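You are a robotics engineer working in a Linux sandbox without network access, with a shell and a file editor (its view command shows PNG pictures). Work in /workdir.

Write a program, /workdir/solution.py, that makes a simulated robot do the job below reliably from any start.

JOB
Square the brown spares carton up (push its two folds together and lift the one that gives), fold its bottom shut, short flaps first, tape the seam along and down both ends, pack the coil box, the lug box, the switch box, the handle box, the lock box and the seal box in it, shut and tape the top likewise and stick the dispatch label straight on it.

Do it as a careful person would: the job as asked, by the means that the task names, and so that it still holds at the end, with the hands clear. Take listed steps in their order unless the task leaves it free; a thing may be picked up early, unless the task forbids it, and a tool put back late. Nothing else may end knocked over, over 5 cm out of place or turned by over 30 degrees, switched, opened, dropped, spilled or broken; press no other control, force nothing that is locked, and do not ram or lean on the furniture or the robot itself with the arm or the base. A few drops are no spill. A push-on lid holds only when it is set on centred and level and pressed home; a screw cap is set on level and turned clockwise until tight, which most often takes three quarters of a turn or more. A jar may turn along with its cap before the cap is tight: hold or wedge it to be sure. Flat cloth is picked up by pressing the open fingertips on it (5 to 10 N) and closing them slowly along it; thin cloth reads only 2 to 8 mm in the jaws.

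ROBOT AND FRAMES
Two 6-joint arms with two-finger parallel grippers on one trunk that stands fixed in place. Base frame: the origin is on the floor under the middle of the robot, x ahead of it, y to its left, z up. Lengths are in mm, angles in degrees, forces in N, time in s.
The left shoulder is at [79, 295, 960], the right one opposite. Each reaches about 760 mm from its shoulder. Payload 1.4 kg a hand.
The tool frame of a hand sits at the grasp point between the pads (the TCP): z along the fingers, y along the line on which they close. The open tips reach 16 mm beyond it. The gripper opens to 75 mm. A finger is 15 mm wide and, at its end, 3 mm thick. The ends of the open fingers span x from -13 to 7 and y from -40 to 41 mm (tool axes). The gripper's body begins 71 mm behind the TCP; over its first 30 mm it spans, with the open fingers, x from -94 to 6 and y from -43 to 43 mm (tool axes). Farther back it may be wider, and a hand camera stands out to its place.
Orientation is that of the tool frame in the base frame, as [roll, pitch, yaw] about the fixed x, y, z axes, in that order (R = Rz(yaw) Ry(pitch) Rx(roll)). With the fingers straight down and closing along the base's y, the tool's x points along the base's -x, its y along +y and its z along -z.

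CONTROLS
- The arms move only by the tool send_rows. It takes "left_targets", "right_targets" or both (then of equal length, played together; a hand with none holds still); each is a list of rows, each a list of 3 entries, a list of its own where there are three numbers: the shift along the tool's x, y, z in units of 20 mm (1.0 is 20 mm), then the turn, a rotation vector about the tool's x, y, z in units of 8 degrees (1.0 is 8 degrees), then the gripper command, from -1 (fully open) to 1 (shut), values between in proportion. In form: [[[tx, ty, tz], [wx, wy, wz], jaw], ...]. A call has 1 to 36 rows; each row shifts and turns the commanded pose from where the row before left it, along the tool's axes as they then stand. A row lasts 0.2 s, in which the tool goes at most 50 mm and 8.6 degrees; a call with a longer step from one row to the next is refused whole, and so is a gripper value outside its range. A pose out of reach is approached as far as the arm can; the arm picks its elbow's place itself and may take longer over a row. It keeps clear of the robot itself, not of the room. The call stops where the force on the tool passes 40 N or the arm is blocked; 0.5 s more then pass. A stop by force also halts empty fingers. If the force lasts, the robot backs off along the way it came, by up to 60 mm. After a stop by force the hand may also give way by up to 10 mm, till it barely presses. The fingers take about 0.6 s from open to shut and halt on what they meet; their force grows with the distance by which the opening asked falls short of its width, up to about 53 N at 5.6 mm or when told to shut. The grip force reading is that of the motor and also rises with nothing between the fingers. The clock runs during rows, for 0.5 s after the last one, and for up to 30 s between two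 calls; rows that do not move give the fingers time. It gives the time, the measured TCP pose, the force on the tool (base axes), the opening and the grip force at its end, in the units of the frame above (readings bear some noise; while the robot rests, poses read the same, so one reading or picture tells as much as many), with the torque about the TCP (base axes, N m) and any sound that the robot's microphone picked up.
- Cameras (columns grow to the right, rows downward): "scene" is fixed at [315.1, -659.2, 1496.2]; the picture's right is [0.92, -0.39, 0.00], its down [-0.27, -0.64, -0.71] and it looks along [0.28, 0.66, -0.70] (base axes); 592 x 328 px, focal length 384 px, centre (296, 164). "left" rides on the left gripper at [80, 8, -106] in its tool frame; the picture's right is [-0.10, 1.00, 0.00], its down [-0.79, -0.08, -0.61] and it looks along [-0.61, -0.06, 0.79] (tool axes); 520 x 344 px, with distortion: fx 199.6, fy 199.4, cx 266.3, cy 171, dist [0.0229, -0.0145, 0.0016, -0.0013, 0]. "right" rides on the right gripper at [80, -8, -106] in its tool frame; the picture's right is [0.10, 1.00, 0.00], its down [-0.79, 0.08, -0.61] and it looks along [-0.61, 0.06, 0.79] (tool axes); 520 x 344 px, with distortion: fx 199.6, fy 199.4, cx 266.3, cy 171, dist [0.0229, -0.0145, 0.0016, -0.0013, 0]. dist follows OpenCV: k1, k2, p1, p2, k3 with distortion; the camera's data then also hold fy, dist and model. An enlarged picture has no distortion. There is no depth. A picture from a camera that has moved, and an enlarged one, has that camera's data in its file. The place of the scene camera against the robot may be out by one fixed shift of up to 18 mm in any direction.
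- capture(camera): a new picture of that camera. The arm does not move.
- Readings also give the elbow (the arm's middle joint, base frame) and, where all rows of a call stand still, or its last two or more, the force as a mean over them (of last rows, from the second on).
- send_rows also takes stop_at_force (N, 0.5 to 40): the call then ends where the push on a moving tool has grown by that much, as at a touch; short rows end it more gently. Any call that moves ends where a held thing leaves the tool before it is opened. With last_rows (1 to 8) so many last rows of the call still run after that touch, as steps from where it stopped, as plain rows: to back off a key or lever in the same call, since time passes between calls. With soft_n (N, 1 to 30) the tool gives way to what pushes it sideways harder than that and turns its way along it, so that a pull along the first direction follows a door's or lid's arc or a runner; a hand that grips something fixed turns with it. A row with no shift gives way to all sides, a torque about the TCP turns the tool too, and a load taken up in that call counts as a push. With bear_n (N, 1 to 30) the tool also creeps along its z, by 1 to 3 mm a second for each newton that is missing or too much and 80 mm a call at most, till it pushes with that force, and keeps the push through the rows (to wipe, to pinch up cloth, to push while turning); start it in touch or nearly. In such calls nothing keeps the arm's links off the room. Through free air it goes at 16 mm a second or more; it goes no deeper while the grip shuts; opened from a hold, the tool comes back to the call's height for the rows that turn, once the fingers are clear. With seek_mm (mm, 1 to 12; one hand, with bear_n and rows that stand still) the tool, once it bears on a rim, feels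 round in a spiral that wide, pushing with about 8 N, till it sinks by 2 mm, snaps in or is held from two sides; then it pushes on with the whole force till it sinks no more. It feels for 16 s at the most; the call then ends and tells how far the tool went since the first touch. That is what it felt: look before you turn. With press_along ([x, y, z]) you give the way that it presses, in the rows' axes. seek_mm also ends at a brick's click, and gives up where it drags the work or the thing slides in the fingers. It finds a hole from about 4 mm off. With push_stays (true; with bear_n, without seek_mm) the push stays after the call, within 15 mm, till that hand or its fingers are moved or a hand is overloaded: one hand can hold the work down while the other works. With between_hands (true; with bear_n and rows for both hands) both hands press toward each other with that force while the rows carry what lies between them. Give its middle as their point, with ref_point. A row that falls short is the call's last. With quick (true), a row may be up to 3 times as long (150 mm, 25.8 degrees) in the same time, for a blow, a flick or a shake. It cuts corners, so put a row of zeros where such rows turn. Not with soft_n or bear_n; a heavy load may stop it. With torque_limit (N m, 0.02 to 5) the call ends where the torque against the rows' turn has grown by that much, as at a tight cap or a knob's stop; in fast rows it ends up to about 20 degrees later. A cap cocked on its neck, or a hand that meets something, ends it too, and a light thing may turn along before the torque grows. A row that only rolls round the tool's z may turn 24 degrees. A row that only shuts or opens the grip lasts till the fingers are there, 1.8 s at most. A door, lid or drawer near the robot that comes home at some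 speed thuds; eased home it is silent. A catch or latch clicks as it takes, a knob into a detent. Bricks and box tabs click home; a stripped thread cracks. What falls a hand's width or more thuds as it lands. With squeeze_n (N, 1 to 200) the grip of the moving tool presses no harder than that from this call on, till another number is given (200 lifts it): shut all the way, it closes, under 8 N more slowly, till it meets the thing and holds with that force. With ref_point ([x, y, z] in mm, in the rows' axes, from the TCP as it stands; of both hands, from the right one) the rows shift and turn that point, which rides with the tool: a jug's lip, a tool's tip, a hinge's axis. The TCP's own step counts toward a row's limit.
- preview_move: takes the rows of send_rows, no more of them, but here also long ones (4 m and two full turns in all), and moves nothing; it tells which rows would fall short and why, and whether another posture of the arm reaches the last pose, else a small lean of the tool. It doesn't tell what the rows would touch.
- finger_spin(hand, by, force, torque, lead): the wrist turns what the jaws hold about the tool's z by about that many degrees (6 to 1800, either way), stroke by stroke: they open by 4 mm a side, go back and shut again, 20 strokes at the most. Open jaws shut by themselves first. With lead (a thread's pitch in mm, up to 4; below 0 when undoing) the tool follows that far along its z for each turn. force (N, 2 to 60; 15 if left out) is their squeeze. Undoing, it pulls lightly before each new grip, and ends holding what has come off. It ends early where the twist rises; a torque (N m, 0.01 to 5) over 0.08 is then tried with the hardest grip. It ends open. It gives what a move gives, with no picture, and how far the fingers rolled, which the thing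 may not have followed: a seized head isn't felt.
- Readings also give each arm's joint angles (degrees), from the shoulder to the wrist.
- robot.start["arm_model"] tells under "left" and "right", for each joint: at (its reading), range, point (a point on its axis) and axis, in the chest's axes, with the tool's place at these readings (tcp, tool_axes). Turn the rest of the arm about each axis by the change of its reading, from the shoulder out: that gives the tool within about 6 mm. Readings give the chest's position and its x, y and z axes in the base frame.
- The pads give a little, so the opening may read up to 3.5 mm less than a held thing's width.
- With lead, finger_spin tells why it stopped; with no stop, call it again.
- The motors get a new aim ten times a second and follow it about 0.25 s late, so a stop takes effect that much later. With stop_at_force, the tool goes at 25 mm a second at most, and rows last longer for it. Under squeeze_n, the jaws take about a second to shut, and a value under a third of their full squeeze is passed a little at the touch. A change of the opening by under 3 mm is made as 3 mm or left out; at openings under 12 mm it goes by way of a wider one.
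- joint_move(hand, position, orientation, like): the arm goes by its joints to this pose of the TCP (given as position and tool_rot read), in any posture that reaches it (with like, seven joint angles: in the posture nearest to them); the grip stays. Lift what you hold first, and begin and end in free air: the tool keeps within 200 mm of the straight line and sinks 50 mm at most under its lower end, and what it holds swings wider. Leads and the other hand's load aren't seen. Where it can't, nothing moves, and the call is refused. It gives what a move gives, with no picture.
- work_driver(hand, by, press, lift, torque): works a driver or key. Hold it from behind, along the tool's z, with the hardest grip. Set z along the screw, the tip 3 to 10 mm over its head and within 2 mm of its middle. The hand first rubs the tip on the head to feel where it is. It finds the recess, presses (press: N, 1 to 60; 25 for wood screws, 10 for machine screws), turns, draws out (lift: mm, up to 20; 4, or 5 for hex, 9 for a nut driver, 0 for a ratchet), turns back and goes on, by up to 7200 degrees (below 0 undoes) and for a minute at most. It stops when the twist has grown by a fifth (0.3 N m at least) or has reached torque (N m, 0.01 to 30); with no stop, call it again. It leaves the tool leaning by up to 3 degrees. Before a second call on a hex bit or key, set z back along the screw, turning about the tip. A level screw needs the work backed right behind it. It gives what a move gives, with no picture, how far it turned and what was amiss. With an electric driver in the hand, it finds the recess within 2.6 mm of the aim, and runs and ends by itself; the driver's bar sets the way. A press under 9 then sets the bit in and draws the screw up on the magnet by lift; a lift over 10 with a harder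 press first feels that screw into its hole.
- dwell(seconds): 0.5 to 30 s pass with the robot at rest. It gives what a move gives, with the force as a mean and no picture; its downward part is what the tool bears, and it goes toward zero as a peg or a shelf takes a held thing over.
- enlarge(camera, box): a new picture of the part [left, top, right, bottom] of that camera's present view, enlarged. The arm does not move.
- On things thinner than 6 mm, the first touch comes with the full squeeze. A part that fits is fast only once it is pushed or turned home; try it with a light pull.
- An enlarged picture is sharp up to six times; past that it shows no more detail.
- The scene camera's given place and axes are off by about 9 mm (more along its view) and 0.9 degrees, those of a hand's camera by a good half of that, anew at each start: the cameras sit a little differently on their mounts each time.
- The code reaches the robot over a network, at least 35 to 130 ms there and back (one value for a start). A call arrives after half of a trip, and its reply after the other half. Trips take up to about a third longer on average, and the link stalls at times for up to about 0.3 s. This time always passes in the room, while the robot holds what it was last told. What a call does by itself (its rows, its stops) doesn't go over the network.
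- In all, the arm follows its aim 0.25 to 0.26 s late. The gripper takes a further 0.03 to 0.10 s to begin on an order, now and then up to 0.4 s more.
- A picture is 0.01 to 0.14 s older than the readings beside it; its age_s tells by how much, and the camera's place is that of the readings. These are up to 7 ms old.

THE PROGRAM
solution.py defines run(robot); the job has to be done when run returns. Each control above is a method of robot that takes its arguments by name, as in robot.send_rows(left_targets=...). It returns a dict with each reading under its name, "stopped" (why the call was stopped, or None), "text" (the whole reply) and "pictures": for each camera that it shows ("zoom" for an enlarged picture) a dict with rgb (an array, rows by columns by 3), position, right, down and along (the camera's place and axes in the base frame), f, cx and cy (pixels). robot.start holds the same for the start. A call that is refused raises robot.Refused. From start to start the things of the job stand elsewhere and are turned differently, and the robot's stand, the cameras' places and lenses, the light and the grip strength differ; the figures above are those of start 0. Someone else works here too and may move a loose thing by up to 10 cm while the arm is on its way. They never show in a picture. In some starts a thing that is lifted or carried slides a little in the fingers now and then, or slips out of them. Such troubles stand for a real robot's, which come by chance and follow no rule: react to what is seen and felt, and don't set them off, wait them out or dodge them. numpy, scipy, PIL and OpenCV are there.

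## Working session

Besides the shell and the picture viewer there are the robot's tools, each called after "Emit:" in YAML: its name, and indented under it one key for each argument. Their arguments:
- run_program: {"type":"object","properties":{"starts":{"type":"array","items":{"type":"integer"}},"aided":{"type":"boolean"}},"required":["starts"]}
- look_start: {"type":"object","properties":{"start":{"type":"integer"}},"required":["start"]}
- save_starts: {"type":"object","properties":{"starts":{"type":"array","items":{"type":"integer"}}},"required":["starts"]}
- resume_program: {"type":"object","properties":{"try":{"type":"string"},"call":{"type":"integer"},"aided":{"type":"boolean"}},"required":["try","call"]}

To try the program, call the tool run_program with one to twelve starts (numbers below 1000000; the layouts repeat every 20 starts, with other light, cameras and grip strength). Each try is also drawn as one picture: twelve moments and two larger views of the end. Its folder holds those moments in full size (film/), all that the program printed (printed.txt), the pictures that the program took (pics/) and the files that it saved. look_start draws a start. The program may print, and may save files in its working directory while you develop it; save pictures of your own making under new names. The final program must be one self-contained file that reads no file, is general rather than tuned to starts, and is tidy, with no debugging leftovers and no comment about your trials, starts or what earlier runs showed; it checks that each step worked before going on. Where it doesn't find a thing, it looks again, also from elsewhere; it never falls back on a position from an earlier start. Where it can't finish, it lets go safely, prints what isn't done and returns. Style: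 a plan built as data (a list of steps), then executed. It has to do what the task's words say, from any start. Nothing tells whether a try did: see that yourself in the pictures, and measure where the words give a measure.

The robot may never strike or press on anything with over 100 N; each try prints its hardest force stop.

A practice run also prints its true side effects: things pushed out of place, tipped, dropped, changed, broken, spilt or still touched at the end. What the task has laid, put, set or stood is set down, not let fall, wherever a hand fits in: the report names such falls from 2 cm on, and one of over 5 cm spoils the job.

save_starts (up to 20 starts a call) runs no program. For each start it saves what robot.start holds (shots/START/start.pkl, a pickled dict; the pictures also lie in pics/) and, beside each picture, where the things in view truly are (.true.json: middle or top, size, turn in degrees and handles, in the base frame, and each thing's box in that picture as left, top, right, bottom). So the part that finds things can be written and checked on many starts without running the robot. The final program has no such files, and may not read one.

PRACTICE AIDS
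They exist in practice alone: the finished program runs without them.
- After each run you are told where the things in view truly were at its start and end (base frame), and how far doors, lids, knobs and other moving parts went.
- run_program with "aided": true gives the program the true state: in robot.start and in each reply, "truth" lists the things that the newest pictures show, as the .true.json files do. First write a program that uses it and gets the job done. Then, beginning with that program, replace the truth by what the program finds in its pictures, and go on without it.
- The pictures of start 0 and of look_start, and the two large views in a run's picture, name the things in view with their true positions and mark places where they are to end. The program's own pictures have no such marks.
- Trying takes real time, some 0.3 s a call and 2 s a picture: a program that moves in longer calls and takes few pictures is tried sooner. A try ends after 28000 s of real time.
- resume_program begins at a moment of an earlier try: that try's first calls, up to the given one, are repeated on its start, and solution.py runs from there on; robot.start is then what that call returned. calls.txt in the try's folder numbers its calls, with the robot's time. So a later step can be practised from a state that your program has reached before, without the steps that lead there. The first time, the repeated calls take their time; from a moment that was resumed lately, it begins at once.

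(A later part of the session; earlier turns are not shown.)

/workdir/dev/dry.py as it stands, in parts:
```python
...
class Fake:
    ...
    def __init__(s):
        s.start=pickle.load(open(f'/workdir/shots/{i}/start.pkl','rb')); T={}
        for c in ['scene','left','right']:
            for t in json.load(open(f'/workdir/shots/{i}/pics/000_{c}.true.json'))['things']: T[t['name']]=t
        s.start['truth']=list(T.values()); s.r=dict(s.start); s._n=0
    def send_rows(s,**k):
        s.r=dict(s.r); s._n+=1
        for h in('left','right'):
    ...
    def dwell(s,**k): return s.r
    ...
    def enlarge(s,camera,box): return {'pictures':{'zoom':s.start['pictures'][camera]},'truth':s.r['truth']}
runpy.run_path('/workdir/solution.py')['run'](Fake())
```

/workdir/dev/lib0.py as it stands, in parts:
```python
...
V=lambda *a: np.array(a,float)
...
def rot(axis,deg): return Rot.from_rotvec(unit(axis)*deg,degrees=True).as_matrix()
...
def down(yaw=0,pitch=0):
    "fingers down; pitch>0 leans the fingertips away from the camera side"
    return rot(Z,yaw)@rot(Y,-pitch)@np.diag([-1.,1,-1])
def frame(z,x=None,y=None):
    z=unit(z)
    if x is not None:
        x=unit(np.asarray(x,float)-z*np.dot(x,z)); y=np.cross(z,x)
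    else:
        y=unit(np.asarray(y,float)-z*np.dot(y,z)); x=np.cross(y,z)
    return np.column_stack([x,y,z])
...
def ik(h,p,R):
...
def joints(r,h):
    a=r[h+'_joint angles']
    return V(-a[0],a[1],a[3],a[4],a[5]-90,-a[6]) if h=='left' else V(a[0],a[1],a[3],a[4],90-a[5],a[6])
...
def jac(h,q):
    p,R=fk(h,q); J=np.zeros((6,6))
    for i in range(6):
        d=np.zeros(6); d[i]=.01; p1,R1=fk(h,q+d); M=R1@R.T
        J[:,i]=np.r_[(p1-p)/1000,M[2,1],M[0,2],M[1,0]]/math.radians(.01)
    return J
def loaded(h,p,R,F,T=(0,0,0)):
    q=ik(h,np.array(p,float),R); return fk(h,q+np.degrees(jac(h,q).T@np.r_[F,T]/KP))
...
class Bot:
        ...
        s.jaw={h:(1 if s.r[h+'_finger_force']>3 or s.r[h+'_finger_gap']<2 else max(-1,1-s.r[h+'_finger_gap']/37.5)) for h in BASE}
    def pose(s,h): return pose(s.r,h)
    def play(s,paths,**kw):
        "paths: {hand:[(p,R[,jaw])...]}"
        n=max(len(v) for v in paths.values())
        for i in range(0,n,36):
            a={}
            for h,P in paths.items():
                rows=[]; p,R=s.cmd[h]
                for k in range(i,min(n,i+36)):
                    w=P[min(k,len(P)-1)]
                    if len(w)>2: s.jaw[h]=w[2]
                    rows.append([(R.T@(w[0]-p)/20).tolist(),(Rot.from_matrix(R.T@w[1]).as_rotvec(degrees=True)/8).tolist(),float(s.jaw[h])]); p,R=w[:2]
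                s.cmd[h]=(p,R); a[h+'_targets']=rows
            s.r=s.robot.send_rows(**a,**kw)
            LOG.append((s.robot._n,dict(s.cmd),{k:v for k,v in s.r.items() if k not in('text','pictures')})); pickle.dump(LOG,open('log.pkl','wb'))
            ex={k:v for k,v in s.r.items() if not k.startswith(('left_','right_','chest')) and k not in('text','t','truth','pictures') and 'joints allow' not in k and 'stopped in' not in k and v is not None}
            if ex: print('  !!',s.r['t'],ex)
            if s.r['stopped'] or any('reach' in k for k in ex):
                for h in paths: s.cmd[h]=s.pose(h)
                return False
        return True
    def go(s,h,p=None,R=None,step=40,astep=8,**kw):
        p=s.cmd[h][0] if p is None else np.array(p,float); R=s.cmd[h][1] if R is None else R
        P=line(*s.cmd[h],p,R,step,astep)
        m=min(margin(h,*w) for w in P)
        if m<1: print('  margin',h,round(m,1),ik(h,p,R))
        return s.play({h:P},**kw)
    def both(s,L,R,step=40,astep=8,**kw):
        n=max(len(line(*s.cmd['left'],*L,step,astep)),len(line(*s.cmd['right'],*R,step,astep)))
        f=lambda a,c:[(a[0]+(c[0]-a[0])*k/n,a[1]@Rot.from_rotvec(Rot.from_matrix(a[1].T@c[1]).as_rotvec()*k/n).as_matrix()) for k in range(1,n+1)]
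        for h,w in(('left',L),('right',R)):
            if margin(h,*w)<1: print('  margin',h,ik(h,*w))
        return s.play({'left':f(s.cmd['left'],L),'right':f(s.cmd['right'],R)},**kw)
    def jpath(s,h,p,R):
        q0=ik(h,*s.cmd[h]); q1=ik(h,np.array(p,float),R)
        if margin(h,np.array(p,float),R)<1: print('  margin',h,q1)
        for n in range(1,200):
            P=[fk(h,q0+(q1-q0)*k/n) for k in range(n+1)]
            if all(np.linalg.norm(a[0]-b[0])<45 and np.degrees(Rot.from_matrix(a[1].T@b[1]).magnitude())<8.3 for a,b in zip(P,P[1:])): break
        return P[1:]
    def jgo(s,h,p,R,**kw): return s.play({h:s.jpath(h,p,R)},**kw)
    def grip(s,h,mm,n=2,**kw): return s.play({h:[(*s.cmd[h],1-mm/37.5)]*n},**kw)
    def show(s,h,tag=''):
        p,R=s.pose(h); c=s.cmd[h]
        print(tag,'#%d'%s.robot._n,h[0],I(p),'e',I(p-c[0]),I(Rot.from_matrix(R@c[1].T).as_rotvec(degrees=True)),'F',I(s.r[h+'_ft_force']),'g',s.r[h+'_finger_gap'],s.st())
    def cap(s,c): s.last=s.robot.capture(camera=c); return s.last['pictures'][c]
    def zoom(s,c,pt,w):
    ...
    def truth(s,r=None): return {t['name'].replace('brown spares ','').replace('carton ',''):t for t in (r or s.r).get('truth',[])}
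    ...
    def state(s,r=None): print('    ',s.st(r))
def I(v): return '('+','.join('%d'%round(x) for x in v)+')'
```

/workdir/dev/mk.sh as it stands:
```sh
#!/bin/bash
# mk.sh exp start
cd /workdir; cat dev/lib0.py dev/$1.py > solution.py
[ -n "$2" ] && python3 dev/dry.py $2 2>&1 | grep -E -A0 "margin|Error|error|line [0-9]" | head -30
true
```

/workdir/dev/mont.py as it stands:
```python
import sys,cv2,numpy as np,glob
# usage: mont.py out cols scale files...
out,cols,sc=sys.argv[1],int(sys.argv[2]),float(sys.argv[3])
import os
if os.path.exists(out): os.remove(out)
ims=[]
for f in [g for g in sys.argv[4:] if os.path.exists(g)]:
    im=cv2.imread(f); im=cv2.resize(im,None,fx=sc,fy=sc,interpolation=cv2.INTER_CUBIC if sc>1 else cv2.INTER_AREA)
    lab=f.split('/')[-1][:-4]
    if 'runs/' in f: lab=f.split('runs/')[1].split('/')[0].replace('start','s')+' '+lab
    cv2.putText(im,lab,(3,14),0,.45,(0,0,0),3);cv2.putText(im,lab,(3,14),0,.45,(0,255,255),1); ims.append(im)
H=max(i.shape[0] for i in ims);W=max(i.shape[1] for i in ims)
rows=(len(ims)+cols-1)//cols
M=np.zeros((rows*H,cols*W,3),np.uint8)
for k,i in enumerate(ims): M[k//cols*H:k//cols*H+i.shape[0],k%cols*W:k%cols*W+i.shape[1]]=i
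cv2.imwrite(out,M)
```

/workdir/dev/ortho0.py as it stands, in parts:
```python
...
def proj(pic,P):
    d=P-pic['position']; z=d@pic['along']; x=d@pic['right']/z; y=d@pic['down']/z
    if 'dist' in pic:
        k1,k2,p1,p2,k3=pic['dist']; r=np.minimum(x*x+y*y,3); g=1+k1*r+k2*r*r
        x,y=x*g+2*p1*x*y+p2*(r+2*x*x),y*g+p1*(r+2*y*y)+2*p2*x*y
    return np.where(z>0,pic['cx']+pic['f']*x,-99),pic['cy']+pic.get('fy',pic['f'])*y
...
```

Emit:
run_program:
  starts: [7]
  aided: true

```text
start 7: the program ran to its end; ended at 44 s after 28 calls; force stops 0; side effects: spares right is still touched; spares left is still touched; spares back is still touched; picture: runs/009_start7/film.png
truly, at the start (base frame, mm): brown spares carton middle [430.0, -90.0, 742.0], turned -90.0 degrees; coil box middle [488.0, 293.0, 759.0], turned -1.0 degrees; brown spares carton inside top [385.0, -90.0, 818.0], turned -90.0 degrees; lug box middle [342.0, 326.0, 757.0], turned 164.0 degrees; switch box middle [434.0, 60.0, 755.0], turned 12.0 degrees; handle box middle [275.0, 266.0, 754.0], turned -1.0 degrees; lock box middle [288.0, 160.0, 753.0], turned 34.0 degrees; seal box middle [414.0, 139.0, 752.0], turned 17.0 degrees; dispatch label middle [590.0, 130.0, 815.0], turned -90.0 degrees; brown spares carton front bottom flap middle [341.0, -90.0, 742.0], turned to 0.0 degrees (shut 90.0, open 0.0); brown spares carton left bottom flap middle [345.0, -55.0, 748.0], turned to 0.0 degrees (shut 90.0, open 0.0); brown spares carton back bottom flap middle [341.0, -240.0, 751.0], turned to 0.0 degrees (shut 90.0, open 0.0); brown spares carton left wall middle [430.0, -55.0, 748.0], turned to 2.0 degrees (shut 90.0, open 0.0); brown spares carton back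 wall middle [430.0, -240.0, 751.0], turned to 178.0 degrees (shut 90.0, open 0.0); brown spares carton left top flap middle [515.0, -55.0, 748.0], turned to 0.0 degrees (shut 90.0, open 0.0); brown spares carton front top flap middle [519.0, -90.0, 742.0], turned to 0.0 degrees (shut 90.0, open 0.0)
truly, at the end (base frame, mm): brown spares carton middle [421.0, -99.0, 753.0], turned -91.0 degrees; coil box middle [488.0, 293.0, 759.0], turned -1.0 degrees; brown spares carton inside top [379.0, -92.0, 831.0], turned -91.0 degrees; lug box middle [342.0, 326.0, 757.0], turned 164.0 degrees; switch box middle [436.0, 71.0, 755.0], turned 6.0 degrees; handle box middle [275.0, 266.0, 754.0], turned -1.0 degrees; lock box middle [288.0, 160.0, 753.0], turned 34.0 degrees; seal box middle [414.0, 139.0, 752.0], turned 17.0 degrees; dispatch label middle [590.0, 130.0, 815.0], turned -90.0 degrees; brown spares carton left wall middle [424.0, -29.0, 811.0], turned to 52.2 degrees (shut 90.0, open 0.0); brown spares carton right wall middle [419.0, -252.0, 824.0], turned to 52.2 degrees (shut 90.0, open 0.0); brown spares carton left top flap middle [509.0, -31.0, 808.0], turned to 0.4 degrees (shut 90.0, open 0.0); brown spares carton right top flap middle [504.0, -254.0, 820.0], turned to -1.5 degrees (shut 90.0, open 0.0); brown spares carton left bottom flap middle [339.0, -27.0, 814.0], turned to -0.4 degrees (shut 90.0, open 0.0); brown spares carton back wall middle [423.0, -182.0, 881.0], turned to 127.8 degrees (shut 90.0, open 0.0); brown spares carton right bottom flap middle [334.0, -250.0, 826.0], turned to -0.0 degrees (shut 90.0, open 0.0)
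truly, parts that move: brown spares carton front bottom flap turns from 90 (shut) to 0 (open) degrees: 0 at the start, 0 to 0.9 on the way, 0.9 at the end; brown spares carton left bottom flap turns from 90 (shut) to 0 (open) degrees: 0 at the start, -0.4 to 0 on the way, -0.4 at the end; brown spares carton back bottom flap turns from 90 (shut) to 0 (open) degrees: 0 at the start, 0 to 0 on the way, 0 at the end; brown spares carton left wall turns from 90 (shut) to 0 (open) degrees: 2 at the start, 2 to 77.8 on the way, 52.2 at the end; brown spares carton back wall turns from 90 (shut) to 0 (open) degrees: 178 at the start, 102.2 to 178 on the way, 127.8 at the end; brown spares carton left top flap turns from 90 (shut) to 0 (open) degrees: 0 at the start, -1 to 0.5 on the way, 0.4 at the end; brown spares carton front top flap turns from 90 (shut) to 0 (open) degrees: 0 at the start, 0 to 5.4 on the way, 5.4 at the end; brown spares carton back top flap turns from 90 (shut) to 0 (open) degrees: 0 at the start, 0 to 0 on the way, 0 at the end
7 r (430,-353,785) e (18,-55,-17) (-12,-4,-1) F (0,-11,1) g 75.1 lw=2 c(429,-89,750) -90 4
  margin left [ -33.1   46.5   91.9   23.4  -22.2 -118.7]
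18 #8 l (429,24,760) e (-1,84,-42) (17,5,6) F (1,17,4) g 75.1 lw=2 c(429,-89,750) -90 4
 #8 r (430,-352,786) e (23,-69,-22) (-16,-6,-2) F (0,-17,1) g 75.1 lw=2 c(429,-89,750) -90 4
  margin left [ -34.2   46.2   91.3   20.9  -25.3 -118.7]
22 #9 l (428,23,760) e (1,101,-56) (21,6,8) F (1,19,2) g 75.1 lw=2 c(429,-89,750) -90 4
 #9 r (430,-350,788) e (29,-83,-27) (-19,-7,-2) F (0,-20,0) g 75.1 lw=2 c(429,-89,750) -90 4
  margin left [ -35.3   46.    90.8   18.4  -28.5 -118.7]
26 #10 l (428,22,761) e (5,117,-70) (25,7,10) F (2,24,0) g 75.1 lw=2 c(429,-89,751) -90 5
 #10 r (430,-349,789) e (34,-95,-34) (-22,-9,-1) F (0,-24,1) g 75.1 lw=2 c(429,-89,751) -90 5
  margin left [ -36.3   45.7   90.3   15.9  -31.6 -118.7]
30 #11 l (428,21,761) e (9,133,-86) (30,8,12) F (-2,30,2) g 75.1 lw=2 c(429,-89,751) -90 5
 #11 r (431,-348,789) e (38,-107,-41) (-25,-10,-1) F (0,-28,2) g 75.1 lw=2 c(429,-89,751) -90 5
  margin left [ -37.4   45.4   89.8   13.4  -34.7 -118.7]
34 #12 l (428,20,762) e (16,148,-102) (34,9,15) F (0,30,4) g 75.1 lw=2 c(429,-89,751) -90 5
 #12 r (430,-347,789) e (42,-119,-49) (-29,-12,-1) F (0,-30,2) g 75.1 lw=2 c(429,-89,751) -90 5
 #13 r (433,-348,825) e (3,-28,-14) (-8,-1,1) F (-1,-8,1) g 75.1 lw=2 c(429,-85,764) -90 11
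 #14 r (436,-343,838) e (6,-40,-16) (-9,-4,1) F (1,-10,1) g 75.1 lw=2 c(430,-82,768) -89 12
 #15 r (446,-328,858) e (16,-45,-9) (-9,-7,-1) F (1,-12,3) g 75.1 lw=2 c(433,-75,774) -88 17
 #16 r (455,-316,873) e (25,-55,-3) (-9,-9,-2) F (0,-17,6) g 75.1 lw=2 c(436,-71,779) -86 20
 #17 r (457,-273,885) e (27,-35,4) (-6,-8,-3) F (1,-5,2) g 75.1 ft=2 lt=-1 lw=52 c(434,-77,753) -87 5
 #18 r (445,-243,885) e (15,-29,3) (-3,-6,-1) F (-1,-13,5) g 75.1 ft=2 lt=-1 lw=73 c(429,-80,744) -90 3
 #19 r (451,-233,886) e (21,-43,7) (-4,-8,-2) F (-4,-20,9) g 74.8 ft=5 lt=-1 lw=75 c(430,-77,747) -90 5
 #20 r (457,-221,888) e (27,-55,16) (-5,-10,-3) F (-8,-27,13) g 74.8 ft=5 lw=77 c(431,-73,751) -91 7
 #23 r (451,-232,886) e (21,-31,10) (-4,-7,-2) F (-5,-13,8) g 74.8 lw=74 rt=-2 c(431,-73,747) -91 5
 #24 r (442,-243,886) e (12,-6,4) (-1,-4,0) F (0,-2,2) g 75.1 lw=73 rt=-1 c(430,-76,745) -90 2
 #25 r (431,-272,885) e (1,0,-1) (0,-1,0) F (0,-1,0) g 75.1 lw=64 rt=-1 c(423,-83,746) -92 2
 #26 r (430,-306,889) e (0,1,-2) (0,0,0) F (0,1,0) g 75.1 lw=52 rt=-1 c(421,-98,753) -91 4
     lw=52 rt=-1 c(421,-99,753) -91 4
```

```bash
cd /workdir; python3 - <<'E'
exec(open('/workdir/dev/lib0.py').read())
L=pickle.load(open('runs/009_start7/log.pkl','rb'))
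for n,cmd,r in L[2:18]:
    T={t['name'][20:]:t for t in r['truth']}
    h='right'; q=joints(r,h); tau=-jac(h,q).T@np.r_[r[h+'_ft_force'],r[h+'_torque']]
    print(n,T['left wall']['now'],T['left wall']['pivot'],T['back wall']['pivot'],I(r['left_position']),I(r['left_ft_force']),'dq',ik(h,*cmd[h])-q,'tau',tau)
E
python3 dev/mont.py pics/m.png 2 1 runs/009_start7/pics/02*_right.png
```

```text
4 2.0 [430.0, -130.0, 749.0] [430.0, -350.0, 749.0] (432,34,758) (-2,1,0) dq [ 0.7  0.3  0.8 -0.4  0.4  0.5] tau [ 0.5  1.3  0.6 -0.2  0.   0. ]
5 2.0 [430.0, -130.0, 749.0] [430.0, -350.0, 749.0] (430,28,759) (0,4,2) dq [1.1 0.3 0.7 2.3 3.7 0.1] tau [1.6 0.2 0.4 0.2 0.7 0.1]
6 2.0 [429.0, -129.0, 759.0] [428.0, -348.0, 773.0] (429,27,759) (0,11,4) dq [2.2 0.1 0.7 5.2 7.4 0. ] tau [3.1 0.7 1.4 0.9 1.3 0.1]
7 2.0 [428.0, -129.0, 760.0] [428.0, -348.0, 775.0] (429,26,759) (2,12,5) dq [ 3.3  0.5  1.1  6.6 10.3  0.1] tau [4.1 1.  1.6 0.9 1.7 0.1]
8 2.0 [428.0, -129.0, 760.0] [428.0, -348.0, 776.0] (429,24,760) (1,17,4) dq [ 4.3  1.   1.1  8.8 13.3  0. ] tau [6.  1.5 2.6 1.5 2.4 0.1]
9 2.0 [428.0, -129.0, 761.0] [428.0, -348.0, 778.0] (428,23,760) (1,19,2) dq [ 5.2  1.2  2.   9.8 16.2  0.1] tau [7.3 1.4 2.7 1.7 2.9 0.1]
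10 2.0 [429.0, -129.0, 761.0] [428.0, -348.0, 779.0] (428,22,761) (2,24,0) dq [ 6.2  1.4  2.6 11.4 19.2  0.1] tau [9.  2.1 3.7 2.1 3.5 0.1]
11 2.0 [429.0, -129.0, 761.0] [428.0, -348.0, 779.0] (428,21,761) (-2,30,2) dq [ 7.1  1.4  3.  12.9 22.1  0.1] tau [10.4  2.5  4.2  2.4  4.   0.1]
12 2.0 [429.0, -129.0, 762.0] [428.0, -348.0, 780.0] (428,20,762) (0,30,4) dq [ 8.1  1.7  3.3 14.7 25.1  0.2] tau [11.2  2.7  4.5  2.5  4.3  0. ]
13 2.0 [429.0, -123.0, 779.0] [430.0, -339.0, 818.0] (429,33,759) (-1,6,3) dq [1.6 0.3 0.7 3.  7.  0.6] tau [2.6 0.6 0.9 0.4 1.  0.2]
14 2.0 [430.0, -119.0, 783.0] [433.0, -334.0, 830.0] (430,36,759) (0,7,4) dq [2.9 0.5 1.  4.5 7.8 2.2] tau [3.5 0.9 1.7 0.9 1.1 0.2]
15 2.0 [434.0, -111.0, 793.0] [443.0, -322.0, 855.0] (430,40,759) (1,7,3) dq [3.9 1.1 1.8 5.2 6.2 1.8] tau [4.2 1.8 2.2 0.9 0.7 0.2]
16 2.0 [438.0, -106.0, 800.0] [452.0, -313.0, 873.0] (430,42,758) (0,7,6) dq [5.2 1.5 2.6 6.1 6.3 2.4] tau [6.2 2.6 2.8 0.9 1.  0.3]
17 52.0 [438.0, -49.0, 871.0] [448.0, -268.0, 890.0] (430,43,758) (0,6,6) dq [3.3 2.  1.8 5.7 3.8 0.3] tau [1.9 1.1 1.4 0.7 0.2 0.2]
18 73.0 [436.0, -13.0, 890.0] [436.0, -233.0, 889.0] (430,43,758) (1,9,2) dq [3.6 1.  1.2 2.6 2.  3.2] tau [4.5 2.2 1.9 0.6 0.5 0.5]
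19 75.0 [443.0, -5.0, 893.0] [442.0, -225.0, 893.0] (434,46,760) (1,14,1) dq [5.3 1.9 1.4 2.6 3.2 4.4] tau [7.2 3.6 2.3 0.5 0.7 0.7]
```

View /workdir/pics/m.png

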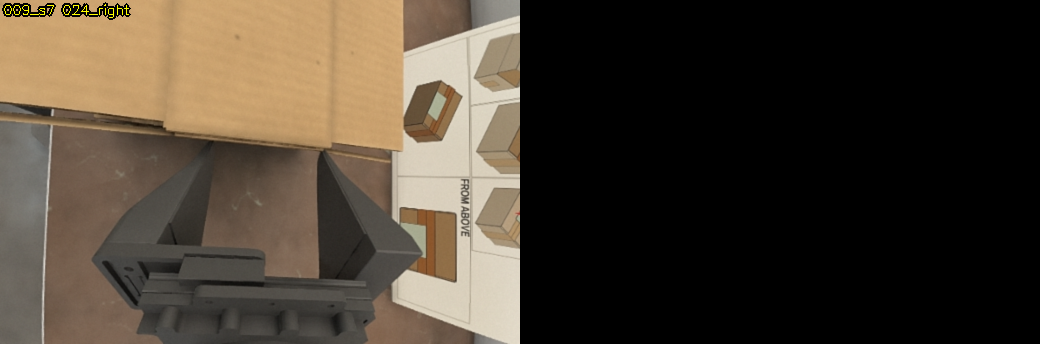

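```bash
cd /workdir; cat >> dev/lib0.py <<'E'
def lean(d,a): a=math.radians(a); return frame(d*math.sin(a)-Z*math.cos(a),x=d*math.cos(a)+Z*math.sin(a))
def cs(a): return math.cos(math.radians(a)),math.sin(math.radians(a))
def movebox(b,t,to,h='left'):
    c=np.array(t['centre']); y=(t['yaw']+90+110)%180-110
    R=down(y); b.jgo(h,c+90*Z,R); b.go(h,c+8*Z,step=25); b.grip(h,0,5,squeeze_n=12); b.go(h,c+90*Z)
    d=V(*to,c[2]); b.go(h,d+90*Z,down(0)); b.go(h,d+6*Z,step=25); b.grip(h,75,3,squeeze_n=200); b.go(h,d+90*Z)
E
cat > dev/e2.py <<'E'
def run(robot):
    b=Bot(robot); T=b.truth()
    c=np.array(T['carton']['centre']); c[2]=740; yaw=T['carton']['yaw']
    u=rot(Z,yaw)@X; v=rot(Z,yaw)@Y
    P=lambda a,bb,z: c+a*u+bb*v+z*Z
    def snap(): b.zoom('scene',P(50,0,80),800)
    movebox(b,T['switch box'],(440,385)); movebox(b,b.truth()['seal box'],(395,245))
    RL=frame(u-Z,y=-u-Z); RR=lean(-u,5); b.jaw['left']=1
    b.play({'left':b.jpath('left',P(-150,0,80),RL),'right':b.jpath('right',P(285,0,80),RR)})
    A=P(-122,0,11)
    b.both((A-20*u-3*Z,RL),(P(285,0,14),RR),15)
    b.both((A-3*Z,RL),(P(268,0,14),RR),8)
    b.both(loaded('left',A,RL,u*5-3*Z),loaded('right',P(268,0,15),RR,-u*7),8); b.show('left');b.show('right')
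    for t in (8,16,24,34):
        d=u*cs(t)[0]+Z*cs(t)[1]
        b.both(loaded('left',A,RL,u*5-3*Z),loaded('right',P(-103,0,8)+370*d,lean(-u,5-t*.4),-d*7),15); b.show('right')
    for s in (335,320,305,290,275,266):
        b.go('right',P(-103,0,6)+s*d,lean(-u,-3),step=8); b.show('right',s)
    b.show('left')
    def at(th): return P(117+150*cs(th)[0],0,4+150*cs(th)[1])
    for th in (90,105,120):
        b.go('right',at(th),lean(-u,-10),step=8); b.show('right',th)
        b.go('right',at(th-30),step=8);  b.show('right')
        b.go('right',at(th-50),step=8);  b.show('right')
    b.go('right',b.cmd['right'][0]+35*u+(45*Z),step=8); b.show('right')
    snap(); b.cap('right')
    b.r=robot.dwell(seconds=10); b.state()
E
dev/mk.sh e2 7
```

```text
(no output)
```

Emit:
run_program:
  starts: [7]
  aided: true

```text
start 7: the program ran to its end; ended at 86 s after 43 calls; force stops 0; side effects: spares is still touched; spares right is still touched; spares back is still touched; picture: runs/010_start7/film.png
truly, at the start (base frame, mm): brown spares carton middle [430.0, -90.0, 742.0], turned -90.0 degrees; coil box middle [488.0, 293.0, 759.0], turned -1.0 degrees; brown spares carton inside top [385.0, -90.0, 818.0], turned -90.0 degrees; lug box middle [342.0, 326.0, 757.0], turned 164.0 degrees; switch box middle [434.0, 60.0, 755.0], turned 12.0 degrees; handle box middle [275.0, 266.0, 754.0], turned -1.0 degrees; lock box middle [288.0, 160.0, 753.0], turned 34.0 degrees; seal box middle [414.0, 139.0, 752.0], turned 17.0 degrees; dispatch label middle [590.0, 130.0, 815.0], turned -90.0 degrees; brown spares carton front bottom flap middle [341.0, -90.0, 742.0], turned to 0.0 degrees (shut 90.0, open 0.0); brown spares carton left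 bottom flap middle [345.0, -55.0, 748.0], turned to 0.0 degrees (shut 90.0, open 0.0); brown spares carton back bottom flap middle [341.0, -240.0, 751.0], turned to 0.0 degrees (shut 90.0, open 0.0); brown spares carton left wall middle [430.0, -55.0, 748.0], turned to 2.0 degrees (shut 90.0, open 0.0); brown spares carton back wall middle [430.0, -240.0, 751.0], turned to 178.0 degrees (shut 90.0, open 0.0); brown spares carton left top flap middle [515.0, -55.0, 748.0], turned to 0.0 degrees (shut 90.0, open 0.0); brown spares carton front top flap middle [519.0, -90.0, 742.0], turned to 0.0 degrees (shut 90.0, open 0.0)
truly, at the end (base frame, mm): brown spares carton middle [436.0, -70.0, 792.0], turned -92.0 degrees; coil box middle [488.0, 293.0, 759.0], turned -1.0 degrees; brown spares carton inside top [396.0, -34.0, 863.0], turned -92.0 degrees; lug box middle [342.0, 326.0, 757.0], turned 164.0 degrees; switch box middle [438.0, 384.0, 755.0], turned 90.0 degrees; handle box middle [275.0, 266.0, 754.0], turned -1.0 degrees; lock box middle [288.0, 160.0, 753.0], turned 34.0 degrees; seal box middle [395.0, 243.0, 752.0], turned 91.0 degrees; dispatch label middle [590.0, 130.0, 815.0], turned -90.0 degrees; brown spares carton left wall middle [437.0, -35.0, 783.0], turned to 2.0 degrees (shut 90.0, open 0.0); brown spares carton right wall middle [431.0, -235.0, 876.0], turned to 2.0 degrees (shut 90.0, open 0.0); brown spares carton left top flap middle [522.0, -39.0, 780.0], turned to -1.3 degrees (shut 90.0, open 0.0); brown spares carton left bottom flap middle [353.0, -31.0, 786.0], turned to 0.0 degrees (shut 90.0, open 0.0); brown spares carton back wall middle [433.0, -200.0, 867.0], turned to 178.0 degrees (shut 90.0, open 0.0); brown spares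 carton right bottom flap middle [347.0, -231.0, 880.0], turned to -0.0 degrees (shut 90.0, open 0.0); brown spares carton front top flap middle [525.0, -74.0, 789.0], turned to 1.3 degrees (shut 90.0, open 0.0)
truly, parts that move: brown spares carton front bottom flap turns from 90 (shut) to 0 (open) degrees: 0 at the start, 0 to 0 on the way, 0 at the end; brown spares carton left bottom flap turns from 90 (shut) to 0 (open) degrees: 0 at the start, 0 to 0 on the way, 0 at the end; brown spares carton back bottom flap turns from 90 (shut) to 0 (open) degrees: 0 at the start, 0 to 0 on the way, 0 at the end; brown spares carton left wall turns from 90 (shut) to 0 (open) degrees: 2 at the start, 2 to 2 on the way, 2 at the end; brown spares carton back wall turns from 90 (shut) to 0 (open) degrees: 178 at the start, 178 to 178 on the way, 178 at the end; brown spares carton left top flap turns from 90 (shut) to 0 (open) degrees: 0 at the start, -1.4 to 0 on the way, -1.3 at the end; brown spares carton front top flap turns from 90 (shut) to 0 (open) degrees: 0 at the start, 0 to 1.9 on the way, 1.3 at the end; brown spares carton back top flap turns from 90 (shut) to 0 (open) degrees: 0 at the start, 0 to 0 on the way, 0 at the end
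 #21 l (432,32,754) e (7,11,6) (0,0,1) F (0,6,4) g 0.0 lw=2 c(430,-90,743) -90 0
 #21 r (431,-355,757) e (11,-30,-3) (-6,-2,-1) F (0,-6,2) g 75.1 lw=2 c(430,-90,743) -90 0
 #22 r (428,-352,795) e (7,-31,-7) (-6,-2,-1) F (0,-6,0) g 75.1 lw=2 c(429,-90,753) -91 5
 #23 r (428,-342,846) e (7,-30,-4) (-5,-2,-1) F (0,-4,0) g 75.1 lw=2 c(429,-87,768) -90 13
 #24 r (429,-326,893) e (6,-29,-2) (-6,-1,-1) F (0,-6,0) g 75.1 lw=2 c(429,-83,782) -90 21
 #25 r (429,-297,949) e (4,-29,1) (-5,-1,-1) F (0,-6,2) g 75.1 lw=2 c(429,-75,799) -91 31
335 #26 r (427,-301,940) e (-3,-36,7) (-7,0,0) F (0,-9,5) g 75.1 lw=2 c(428,-76,796) -91 29
320 #27 r (425,-304,932) e (-5,-52,7) (-10,0,0) F (0,-13,7) g 75.1 lw=2 c(427,-77,794) -91 28
305 #28 r (424,-305,927) e (-6,-65,11) (-13,0,0) F (-1,-15,7) g 75.1 lw=2 c(427,-78,792) -92 27
290 #29 r (423,-306,922) e (-7,-78,14) (-16,1,0) F (-1,-17,8) g 75.1 lw=2 c(427,-79,791) -92 26
275 #30 r (423,-298,914) e (-7,-83,14) (-18,1,-1) F (-1,-17,7) g 75.1 lw=2 c(430,-70,788) -92 25
266 #31 r (422,-298,909) e (-8,-91,15) (-19,1,-1) F (-2,-18,9) g 75.1 lw=2 c(429,-69,787) -93 24
 #31 l (436,43,754) e (11,21,6) (1,1,3) F (0,12,8) g 0.0 lw=2 c(429,-69,787) -93 24
90 #32 r (422,-297,912) e (-8,-90,18) (-19,1,-1) F (-3,-18,7) g 75.1 lw=2 c(430,-68,788) -93 24
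 #33 r (427,-316,880) e (-3,-34,6) (-8,0,-1) F (2,-7,2) g 75.1 lw=2 c(431,-72,778) -92 19
 #34 r (429,-331,842) e (-1,-9,2) (-3,0,0) F (1,-2,0) g 75.1 lw=2 c(432,-77,767) -91 13
105 #35 r (416,-283,916) e (-14,-115,27) (-23,2,-2) F (-2,-22,10) g 75.1 ft=1 lw=2 c(430,-59,789) -94 25
 #36 r (426,-299,894) e (-4,-53,5) (-13,0,-1) F (0,-10,4) g 75.1 ft=1 lw=2 c(433,-62,782) -92 21
 #37 r (430,-312,869) e (0,-19,2) (-5,0,-1) F (0,-4,1) g 75.1 ft=1 lw=2 c(434,-65,775) -92 17
120 #38 r (413,-275,910) e (-17,-143,36) (-29,3,-3) F (-3,-29,13) g 75.1 ft=1 lt=-1 lw=2 c(431,-51,788) -95 24
 #39 r (423,-285,904) e (-7,-78,10) (-18,1,-2) F (-1,-13,5) g 75.1 ft=1 lt=-1 lw=2 c(434,-52,786) -93 22
 #40 r (428,-296,887) e (-2,-37,2) (-9,0,-1) F (0,-7,2) g 75.1 ft=1 lt=-1 lw=2 c(436,-55,781) -92 20
 #41 r (430,-298,927) e (0,-5,-3) (-2,0,0) F (0,-2,0) g 75.1 ft=1 lt=-1 lw=2 c(437,-66,792) -92 26
     ft=1 lt=-1 lw=2 c(436,-70,792) -92 26
```

```bash
cd /workdir; cat > dev/mk.sh <<'E'
#!/bin/bash
# mk.sh exp start | mk.sh exp run call
cd /workdir; cat dev/lib0.py > solution.py
if [ -n "$3" ]; then python3 - $2 $3 >> solution.py <<'P'
import sys,pickle,glob,base64
d=glob.glob(f'/workdir/runs/{sys.argv[1]}_*')[0]
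L=pickle.load(open(d+'/log.pkl','rb'))
t=[float(l.split()[1]) for l in open(d+'/calls.txt') if l.split()[0]==sys.argv[2]][0]
e=min(L,key=lambda e:abs(e[2]['t']-t)); assert abs(e[2]['t']-t)<.11,(t,e[2]['t'])
pickle.dump(e,open('/tmp/resume.pkl','wb'))
print('RESUME=pickle.loads(bytes.fromhex(%r))'%pickle.dumps((int(sys.argv[2]),{h:(c[0].tolist(),c[1].tolist()) for h,c in e[1].items()},e[3] if len(e)>3 else None)).hex())
P
S=$(ls -d runs/$2_* | sed 's/.*start\([0-9]*\).*/\1/'); R=r
else S=$2; R=; fi
cat dev/$1.py >> solution.py
python3 dev/dry.py $S $R 2>&1 | grep -E "margin|Error|error|line [0-9]" | head -30
true
E
python3 - <<'E'
s=open('/workdir/dev/lib0.py').read()
s=s.replace("LOG=[]","LOG=[]; RESUME=None")
s=s.replace("    def pose(s,h)","""        s.n0=0
        if RESUME:
            s.n0=RESUME[0]; s.cmd={h:(np.array(c[0]),np.array(c[1])) for h,c in RESUME[1].items()}; s.jaw=RESUME[2] or s.jaw
    def pose(s,h)""")
s=s.replace("not in('text','pictures')})); pickle","not in('text','pictures')},dict(s.jaw))); pickle").replace("'#%d'%s.robot._n","'t%.1f'%s.r['t']")
open('/workdir/dev/lib0.py','w').write(s)
s=open('/workdir/dev/dry.py').read()
s=s.replace("s.start['truth']=list(T.values());","""s.start['truth']=list(T.values())
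        if len(sys.argv)>2: s.start.update(pickle.load(open('/tmp/resume.pkl','rb'))[2])
       """).replace("runpy.run_path","import os;os.chdir('/tmp')\nrunpy.run_path")
open('/workdir/dev/dry.py','w').write(s)
E
cat runs/009_start7/calls.txt | sed -n 15,20p
cat > dev/e3.py <<'E'
def run(robot):
    b=Bot(robot); b.cap('scene'); b.cap('left'); b.show('right')
    b.both((b.pose('left')[0]+V(0,25,5),b.pose('left')[1]),(b.pose('right')[0]+V(0,-100,-10),b.pose('right')[1]),8); b.show('right')
    b.go('right',b.cmd['right'][0]+V(0,-40,0),step=8); b.show('right')
    b.go('left',b.cmd['left'][0]+V(0,30,120))
    b.r=robot.dwell(seconds=10); b.state()
    T=b.truth(); t=T['switch box']; c=np.array(t['centre'])
    R=down(-84,15); b.jgo('left',c+V(0,20,90),R); b.go('left',c+8*Z); b.grip('left',0,5); b.go('left',c+V(0,30,90)); b.go('left',V(440,385,850),down(0)); b.go('left',V(440,385,762)); b.grip('left',75,3); b.go('left',V(440,385,850))
    movebox(b,T['seal box'],(395,245))
    T=b.truth(); b.state()
    c=np.array(T['carton']['centre']); c[2]=740; yaw=T['carton']['yaw']; th0=T['left wall']['now']
    u=rot(Z,yaw)@X; v=rot(Z,yaw)@Y
    P=lambda a,bb,z: c+a*u+bb*v+z*Z
    def snap(): b.zoom('scene',P(50,0,80),800)
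    RL=frame(u-Z,y=-u-Z); RR=lean(-u,-10); b.jaw['left']=1
    def at(th): return P(117+150*cs(th)[0],0,2+150*cs(th)[1])
    A=P(-122,0,11)
    b.play({'left':b.jpath('left',P(-150,0,80),RL),'right':b.jpath('right',at(th0)+30*u,RR)})
    b.both((A-20*u-3*Z,RL),(at(th0)+10*u,RR),15)
    b.both((A-8*Z+4*u,RL),(at(th0),RR),8)
    for th in (70,90,100,80,60,45,100,115,130,100,80,60):
        b.go('right',at(th),lean(-u,-10),step=8); b.show('right',th)
    b.go('right',b.cmd['right'][0]+35*u+(45*Z),step=8); b.show('right')
    snap(); b.cap('right')
    b.r=robot.dwell(seconds=10); b.state()
E
dev/mk.sh e3 009 17
```

```text
15 24.7 s send_rows
16 25.8 s send_rows
17 27.0 s send_rows
18 28.3 s send_rows
19 29.7 s send_rows
20 29.7 s capture
```

Emit:
resume_program:
  try: "009_start7"
  call: 17
  aided: true

```text
start 7: the program crashed; ended at 76 s after 22 calls; force stops 0; side effects: spares switch box broken; picture: runs/011_start7/film.png
truly, at the start (base frame, mm): brown spares carton middle [430.0, -90.0, 742.0], turned -90.0 degrees; coil box middle [488.0, 293.0, 759.0], turned -1.0 degrees; brown spares carton inside top [385.0, -90.0, 818.0], turned -90.0 degrees; lug box middle [342.0, 326.0, 757.0], turned 164.0 degrees; switch box middle [434.0, 60.0, 755.0], turned 12.0 degrees; handle box middle [275.0, 266.0, 754.0], turned -1.0 degrees; lock box middle [288.0, 160.0, 753.0], turned 34.0 degrees; seal box middle [414.0, 139.0, 752.0], turned 17.0 degrees; dispatch label middle [590.0, 130.0, 815.0], turned -90.0 degrees; brown spares carton front bottom flap middle [341.0, -90.0, 742.0], turned to 0.0 degrees (shut 90.0, open 0.0); brown spares carton left bottom flap middle [345.0, -55.0, 748.0], turned to 0.0 degrees (shut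 90.0, open 0.0); brown spares carton back bottom flap middle [341.0, -240.0, 751.0], turned to 0.0 degrees (shut 90.0, open 0.0); brown spares carton left wall middle [430.0, -55.0, 748.0], turned to 2.0 degrees (shut 90.0, open 0.0); brown spares carton back wall middle [430.0, -240.0, 751.0], turned to 178.0 degrees (shut 90.0, open 0.0); brown spares carton left top flap middle [515.0, -55.0, 748.0], turned to 0.0 degrees (shut 90.0, open 0.0); brown spares carton front top flap middle [519.0, -90.0, 742.0], turned to 0.0 degrees (shut 90.0, open 0.0)
truly, at the end (base frame, mm): brown spares carton middle [427.0, -77.0, 742.0], turned -90.0 degrees; coil box middle [488.0, 293.0, 759.0], turned -1.0 degrees; brown spares carton inside top [382.0, -77.0, 818.0], turned -90.0 degrees; lug box middle [342.0, 326.0, 757.0], turned 164.0 degrees; switch box middle [434.0, 387.0, 755.0], turned 91.0 degrees; handle box middle [275.0, 266.0, 754.0], turned -1.0 degrees; lock box middle [288.0, 160.0, 753.0], turned 34.0 degrees; seal box middle [394.0, 243.0, 752.0], turned 90.0 degrees; dispatch label middle [590.0, 130.0, 815.0], turned -90.0 degrees; brown spares carton right wall middle [427.0, -257.0, 773.0], turned to 24.2 degrees (shut 90.0, open 0.0); brown spares carton right top flap middle [512.0, -256.0, 773.0], turned to 0.1 degrees (shut 90.0, open 0.0); brown spares carton back wall middle [427.0, -214.0, 807.0], turned to 155.8 degrees (shut 90.0, open 0.0); brown spares carton right bottom flap middle [343.0, -257.0, 773.0], turned to -0.0 degrees (shut 90.0, open 0.0); blue tape gun middle [464.0, -546.0, 769.0], turned 10.0 degrees; brown spares carton back top flap middle [516.0, -214.0, 807.0], turned to 0.0 degrees (shut 90.0, open 0.0); brown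 spares carton back bottom flap middle [339.0, -214.0, 807.0], turned to 0.0 degrees (shut 90.0, open 0.0)
truly, parts that move: brown spares carton front bottom flap turns from 90 (shut) to 0 (open) degrees: 0 at the start, 0 to 0.9 on the way, 0.8 at the end; brown spares carton left bottom flap turns from 90 (shut) to 0 (open) degrees: 0 at the start, -0.4 to 0 on the way, -0.4 at the end; brown spares carton back bottom flap turns from 90 (shut) to 0 (open) degrees: 0 at the start, 0 to 0 on the way, 0 at the end; brown spares carton left wall turns from 90 (shut) to 0 (open) degrees: 2 at the start, 2 to 73 on the way, 24.2 at the end; brown spares carton back wall turns from 90 (shut) to 0 (open) degrees: 178 at the start, 107 to 178 on the way, 155.8 at the end; brown spares carton left top flap turns from 90 (shut) to 0 (open) degrees: 0 at the start, -1 to 0 on the way, -1 at the end; brown spares carton front top flap turns from 90 (shut) to 0 (open) degrees: 0 at the start, 0 to 2.8 on the way, 1.1 at the end; brown spares carton back top flap turns from 90 (shut) to 0 (open) degrees: 0 at the start, 0 to 0 on the way, 0 at the end
 t27.0 r (445,-243,885) e (15,-29,3) (-3,-6,-1) F (0,-13,4) g 75.1 ft=2 lt=-1 lw=73 c(429,-80,744) -90 3
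 t31.0 r (445,-342,876) e (0,2,0) (0,0,0) F (-1,0,1) g 75.1 ft=1 lt=-1 lw=24 c(427,-77,742) -90 0
 t32.6 r (446,-382,875) e (1,2,0) (0,0,0) F (-1,2,0) g 75.1 ft=1 lt=-1 lw=24 c(427,-77,742) -90 0
     lt=-1 lw=24 c(427,-77,742) -90 0
  !! 52.6 {'heard': 'crack'}
     rw=24 c(427,-77,742) -90 0
Traceback (most recent call last):
  File "solution.py", line 150, in run
    c=np.array(T['carton']['centre']); c[2]=740; yaw=T['carton']['yaw']; th0=T['left wall']['now']
                                                                             ~^^^^^^^^^^^^^
KeyError: 'left wall'
```

```bash
cd /workdir; tail -2 runs/011_start7/calls.txt; python3 - <<'E'
s=open('/workdir/dev/e3.py').read()
i=s.index("    b.both((b.pose('left')"); j=s.index("    T=b.truth(); b.state()")
s=s[:i]+"    b.r=robot.dwell(seconds=.5)\n"+s[j:].replace("th0=T['left wall']['now']","th0=24")
open('/workdir/dev/e3.py','w').write(s)
E
dev/mk.sh e3 011 $(tail -1 runs/011_start7/calls.txt | cut -d' ' -f1)
```

```text
38 74.6 s send_rows
39 75.8 s send_rows
  margin right 0.5 [ 27.1  36.3  83.8  64.5  -8.9 117.5]
```

Emit:
resume_program:
  try: "011_start7"
  call: 39
  aided: true

```text
start 7: the program ran to its end; ended at 121 s after 23 calls; force stops 0; side effects: spares switch box broken; spares left is still touched; picture: runs/012_start7/film.png
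truly, at the start (base frame, mm): brown spares carton middle [430.0, -90.0, 742.0], turned -90.0 degrees; coil box middle [488.0, 293.0, 759.0], turned -1.0 degrees; brown spares carton inside top [385.0, -90.0, 818.0], turned -90.0 degrees; lug box middle [342.0, 326.0, 757.0], turned 164.0 degrees; switch box middle [434.0, 60.0, 755.0], turned 12.0 degrees; handle box middle [275.0, 266.0, 754.0], turned -1.0 degrees; lock box middle [288.0, 160.0, 753.0], turned 34.0 degrees; seal box middle [414.0, 139.0, 752.0], turned 17.0 degrees; dispatch label middle [590.0, 130.0, 815.0], turned -90.0 degrees; brown spares carton front bottom flap middle [341.0, -90.0, 742.0], turned to 0.0 degrees (shut 90.0, open 0.0); brown spares carton left bottom flap middle [345.0, -55.0, 748.0], turned to 0.0 degrees (shut 90.0, open 0.0); brown spares carton back bottom flap middle [341.0, -240.0, 751.0], turned to 0.0 degrees (shut 90.0, open 0.0); brown spares carton left wall middle [430.0, -55.0, 748.0], turned to 2.0 degrees (shut 90.0, open 0.0); brown spares carton back wall middle [430.0, -240.0, 751.0], turned to 178.0 degrees (shut 90.0, open 0.0); brown spares carton left top flap middle [515.0, -55.0, 748.0], turned to 0.0 degrees (shut 90.0, open 0.0); brown spares carton front top flap middle [519.0, -90.0, 742.0], turned to 0.0 degrees (shut 90.0, open 0.0)
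truly, at the end (base frame, mm): brown spares carton middle [429.0, -77.0, 742.0], turned -92.0 degrees; coil box middle [488.0, 293.0, 759.0], turned -1.0 degrees; lug box middle [342.0, 326.0, 757.0], turned 164.0 degrees; switch box middle [434.0, 387.0, 755.0], turned 91.0 degrees; lock box middle [288.0, 160.0, 753.0], turned 34.0 degrees; seal box middle [394.0, 243.0, 752.0], turned 90.0 degrees; dispatch label middle [590.0, 130.0, 815.0], turned -90.0 degrees; brown spares carton left wall middle [432.0, 17.0, 817.0], turned to 76.8 degrees (shut 90.0, open 0.0); brown spares carton left top flap middle [517.0, 14.0, 817.0], turned to 1.4 degrees (shut 90.0, open 0.0); brown spares carton left bottom flap middle [347.0, 20.0, 817.0], turned to -0.4 degrees (shut 90.0, open 0.0); brown spares carton right wall middle [426.0, -206.0, 816.0], turned to 76.8 degrees (shut 90.0, open 0.0); brown spares carton front top flap middle [518.0, -80.0, 742.0], turned to 1.0 degrees (shut 90.0, open 0.0); brown spares carton front bottom flap middle [340.0, -75.0, 742.0], turned to 0.8 degrees (shut 90.0, open 0.0); brown spares carton right top flap middle [510.0, -208.0, 816.0], turned to 0.1 degrees (shut 90.0, open 0.0); brown spares carton right bottom flap middle [341.0, -204.0, 816.0], turned to -0.0 degrees (shut 90.0, open 0.0); brown spares carton back wall middle [428.0, -111.0, 892.0], turned to 103.2 degrees (shut 90.0, open 0.0)
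truly, parts that move: brown spares carton front bottom flap turns from 90 (shut) to 0 (open) degrees: 0 at the start, 0 to 0.9 on the way, 0.8 at the end; brown spares carton left bottom flap turns from 90 (shut) to 0 (open) degrees: 0 at the start, -0.4 to 0 on the way, -0.4 at the end; brown spares carton back bottom flap turns from 90 (shut) to 0 (open) degrees: 0 at the start, 0 to 0 on the way, 0 at the end; brown spares carton left wall turns from 90 (shut) to 0 (open) degrees: 2 at the start, 2 to 135 on the way, 76.8 at the end; brown spares carton back wall turns from 90 (shut) to 0 (open) degrees: 178 at the start, 45 to 178 on the way, 103.2 at the end; brown spares carton left top flap turns from 90 (shut) to 0 (open) degrees: 0 at the start, -1 to 2.5 on the way, 1.4 at the end; brown spares carton front top flap turns from 90 (shut) to 0 (open) degrees: 0 at the start, 0 to 1 on the way, 1 at the end; brown spares carton right wall turns from 90 (shut) to 0 (open) degrees: 73 at the start, 24.2 to 135 on the way, 76.8 at the end
 t75.8 r (446,-382,875) e (1,2,0) (0,0,0) F (0,0,0) g 75.1 lw=24
     rw=24 c(427,-77,742) -90 0
70 t85.4 r (424,-257,878) e (-3,-12,-4) (-2,1,0) F (0,-3,3) g 75.1 lw=62 c(429,-71,742) -91 0
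90 t87.3 r (425,-204,894) e (-2,-10,2) (-2,0,0) F (-1,-2,3) g 75.1 lw=85 c(430,-72,743) -91 0
100 t88.7 r (425,-176,890) e (-2,-8,1) (-2,0,0) F (-1,-3,1) g 75.1 lw=96 c(430,-72,743) -91 1
80 t90.7 r (426,-223,886) e (-1,-3,-4) (-1,0,0) F (0,-1,1) g 75.1 lw=78 c(430,-72,743) -91 0
60 t92.6 r (426,-270,869) e (-1,-1,-3) (-1,0,0) F (1,-1,-1) g 75.1 lw=58 c(430,-71,742) -91 0
45 t94.2 r (427,-300,849) e (0,0,1) (-1,0,0) F (-1,0,0) g 75.1 lw=42 c(430,-71,742) -91 0
100 t98.3 r (426,-177,891) e (-1,-9,1) (-1,0,0) F (-2,-2,0) g 75.1 lw=94 c(432,-72,748) -91 2
115 t99.9 r (425,-144,880) e (-2,-14,2) (-2,1,0) F (-1,-4,2) g 75.1 lw=110 c(431,-72,744) -91 1
  margin right 0.5 [ 27.1  36.3  83.8  64.5  -8.9 117.5]
130 t101.5 r (427,-122,866) e (0,-24,9) (-4,0,-1) F (0,-5,4) g 75.1 lt=2 lw=135 c(426,-96,752) -93 5
100 t104.0 r (429,-169,888) e (2,-1,-2) (-1,0,0) F (1,0,0) g 75.1 lt=1 lw=102 c(429,-77,742) -92 0
80 t106.0 r (428,-221,887) e (1,-1,-3) (-1,0,0) F (1,1,1) g 75.1 lt=1 lw=81 c(429,-77,742) -92 0
60 t107.9 r (428,-270,871) e (1,-1,-1) (-1,0,0) F (1,1,0) g 75.1 ft=1 lt=1 lw=77 c(429,-77,742) -92 0
 t110.1 r (428,-305,912) e (1,-1,-5) (-1,1,0) F (-1,0,-1) g 75.1 ft=1 lt=1 lw=77 c(429,-77,742) -92 0
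     ft=1 lt=1 lw=76 c(429,-77,742) -92 0
```

```bash
cd /workdir; cat >> dev/ortho0.py <<'E'
def loadpic(f):
    j=json.load(open(f[:-4]+'.json')); p={k:(np.array(v,float) if isinstance(v,list) else v) for k,v in j.items()}; p['rgb']=cv2.imread(f)[...,::-1].copy(); return p
def hit(pic,u,v,z):
    d=pic['along']+pic['right']*(u-pic['cx'])/pic['f']+pic['down']*(v-pic['cy'])/pic.get('fy',pic['f']); return pic['position']+d*(z-pic['position'][2])/d[2]
E
python3 - <<'E'
__name__='x'; exec(open('/workdir/dev/ortho0.py').read())
L=pickle.load(open('runs/012_start7/log.pkl','rb'))
for f in ('011','012','010','009'):
  for e in pickle.load(open(f'runs/{f}_start7/log.pkl','rb')):
    g=[t for t in e[2]['truth'] if 'gun' in t['name']]
    if g: print(g); break
p=loadpic('runs/003_start13/pics/005_zoom.png')
out=[]
for z in (797,743):
    xs=np.arange(730,400,-.5); ys=np.arange(-440,-680,-.5)
    G=np.stack([*np.meshgrid(xs,ys,indexing='ij'),np.full((len(xs),len(ys)),z*1.)],-1)
    u,v=proj(p,G); o=cv2.remap(p['rgb'],u.astype('f4'),v.astype('f4'),cv2.INTER_CUBIC)
    for x in range(400,731,20):
        for y in range(-680,-439,20):
            cv2.drawMarker(o,(int((-440-y)*2),int((730-x)*2)),(255,255,255),0,3 if x%100 or y%100 else 12)
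    out.append(o[...,::-1])
cv2.imwrite('pics/m.png',np.hstack(out))
E
```

```text
[{'name': 'blue tape gun', 'centre': [464.0, -546.0, 769.0], 'size': [307.0, 125.0, 58.0], 'yaw': 10.0, 'tilt': 0, 'foot_top_z': [740.0, 798.0], 'handles': [[375.0, -580.0, 769.0]]}]
[{'name': 'blue tape gun', 'centre': [464.0, -546.0, 769.0], 'size': [307.0, 125.0, 58.0], 'yaw': 10.0, 'tilt': 0, 'foot_top_z': [740.0, 798.0], 'handles': [[375.0, -579.0, 769.0]]}]
[{'name': 'blue tape gun', 'centre': [464.0, -546.0, 769.0], 'size': [307.0, 125.0, 58.0], 'yaw': 10.0, 'tilt': 0, 'foot_top_z': [740.0, 798.0], 'handles': [[375.0, -579.0, 769.0]]}]
```

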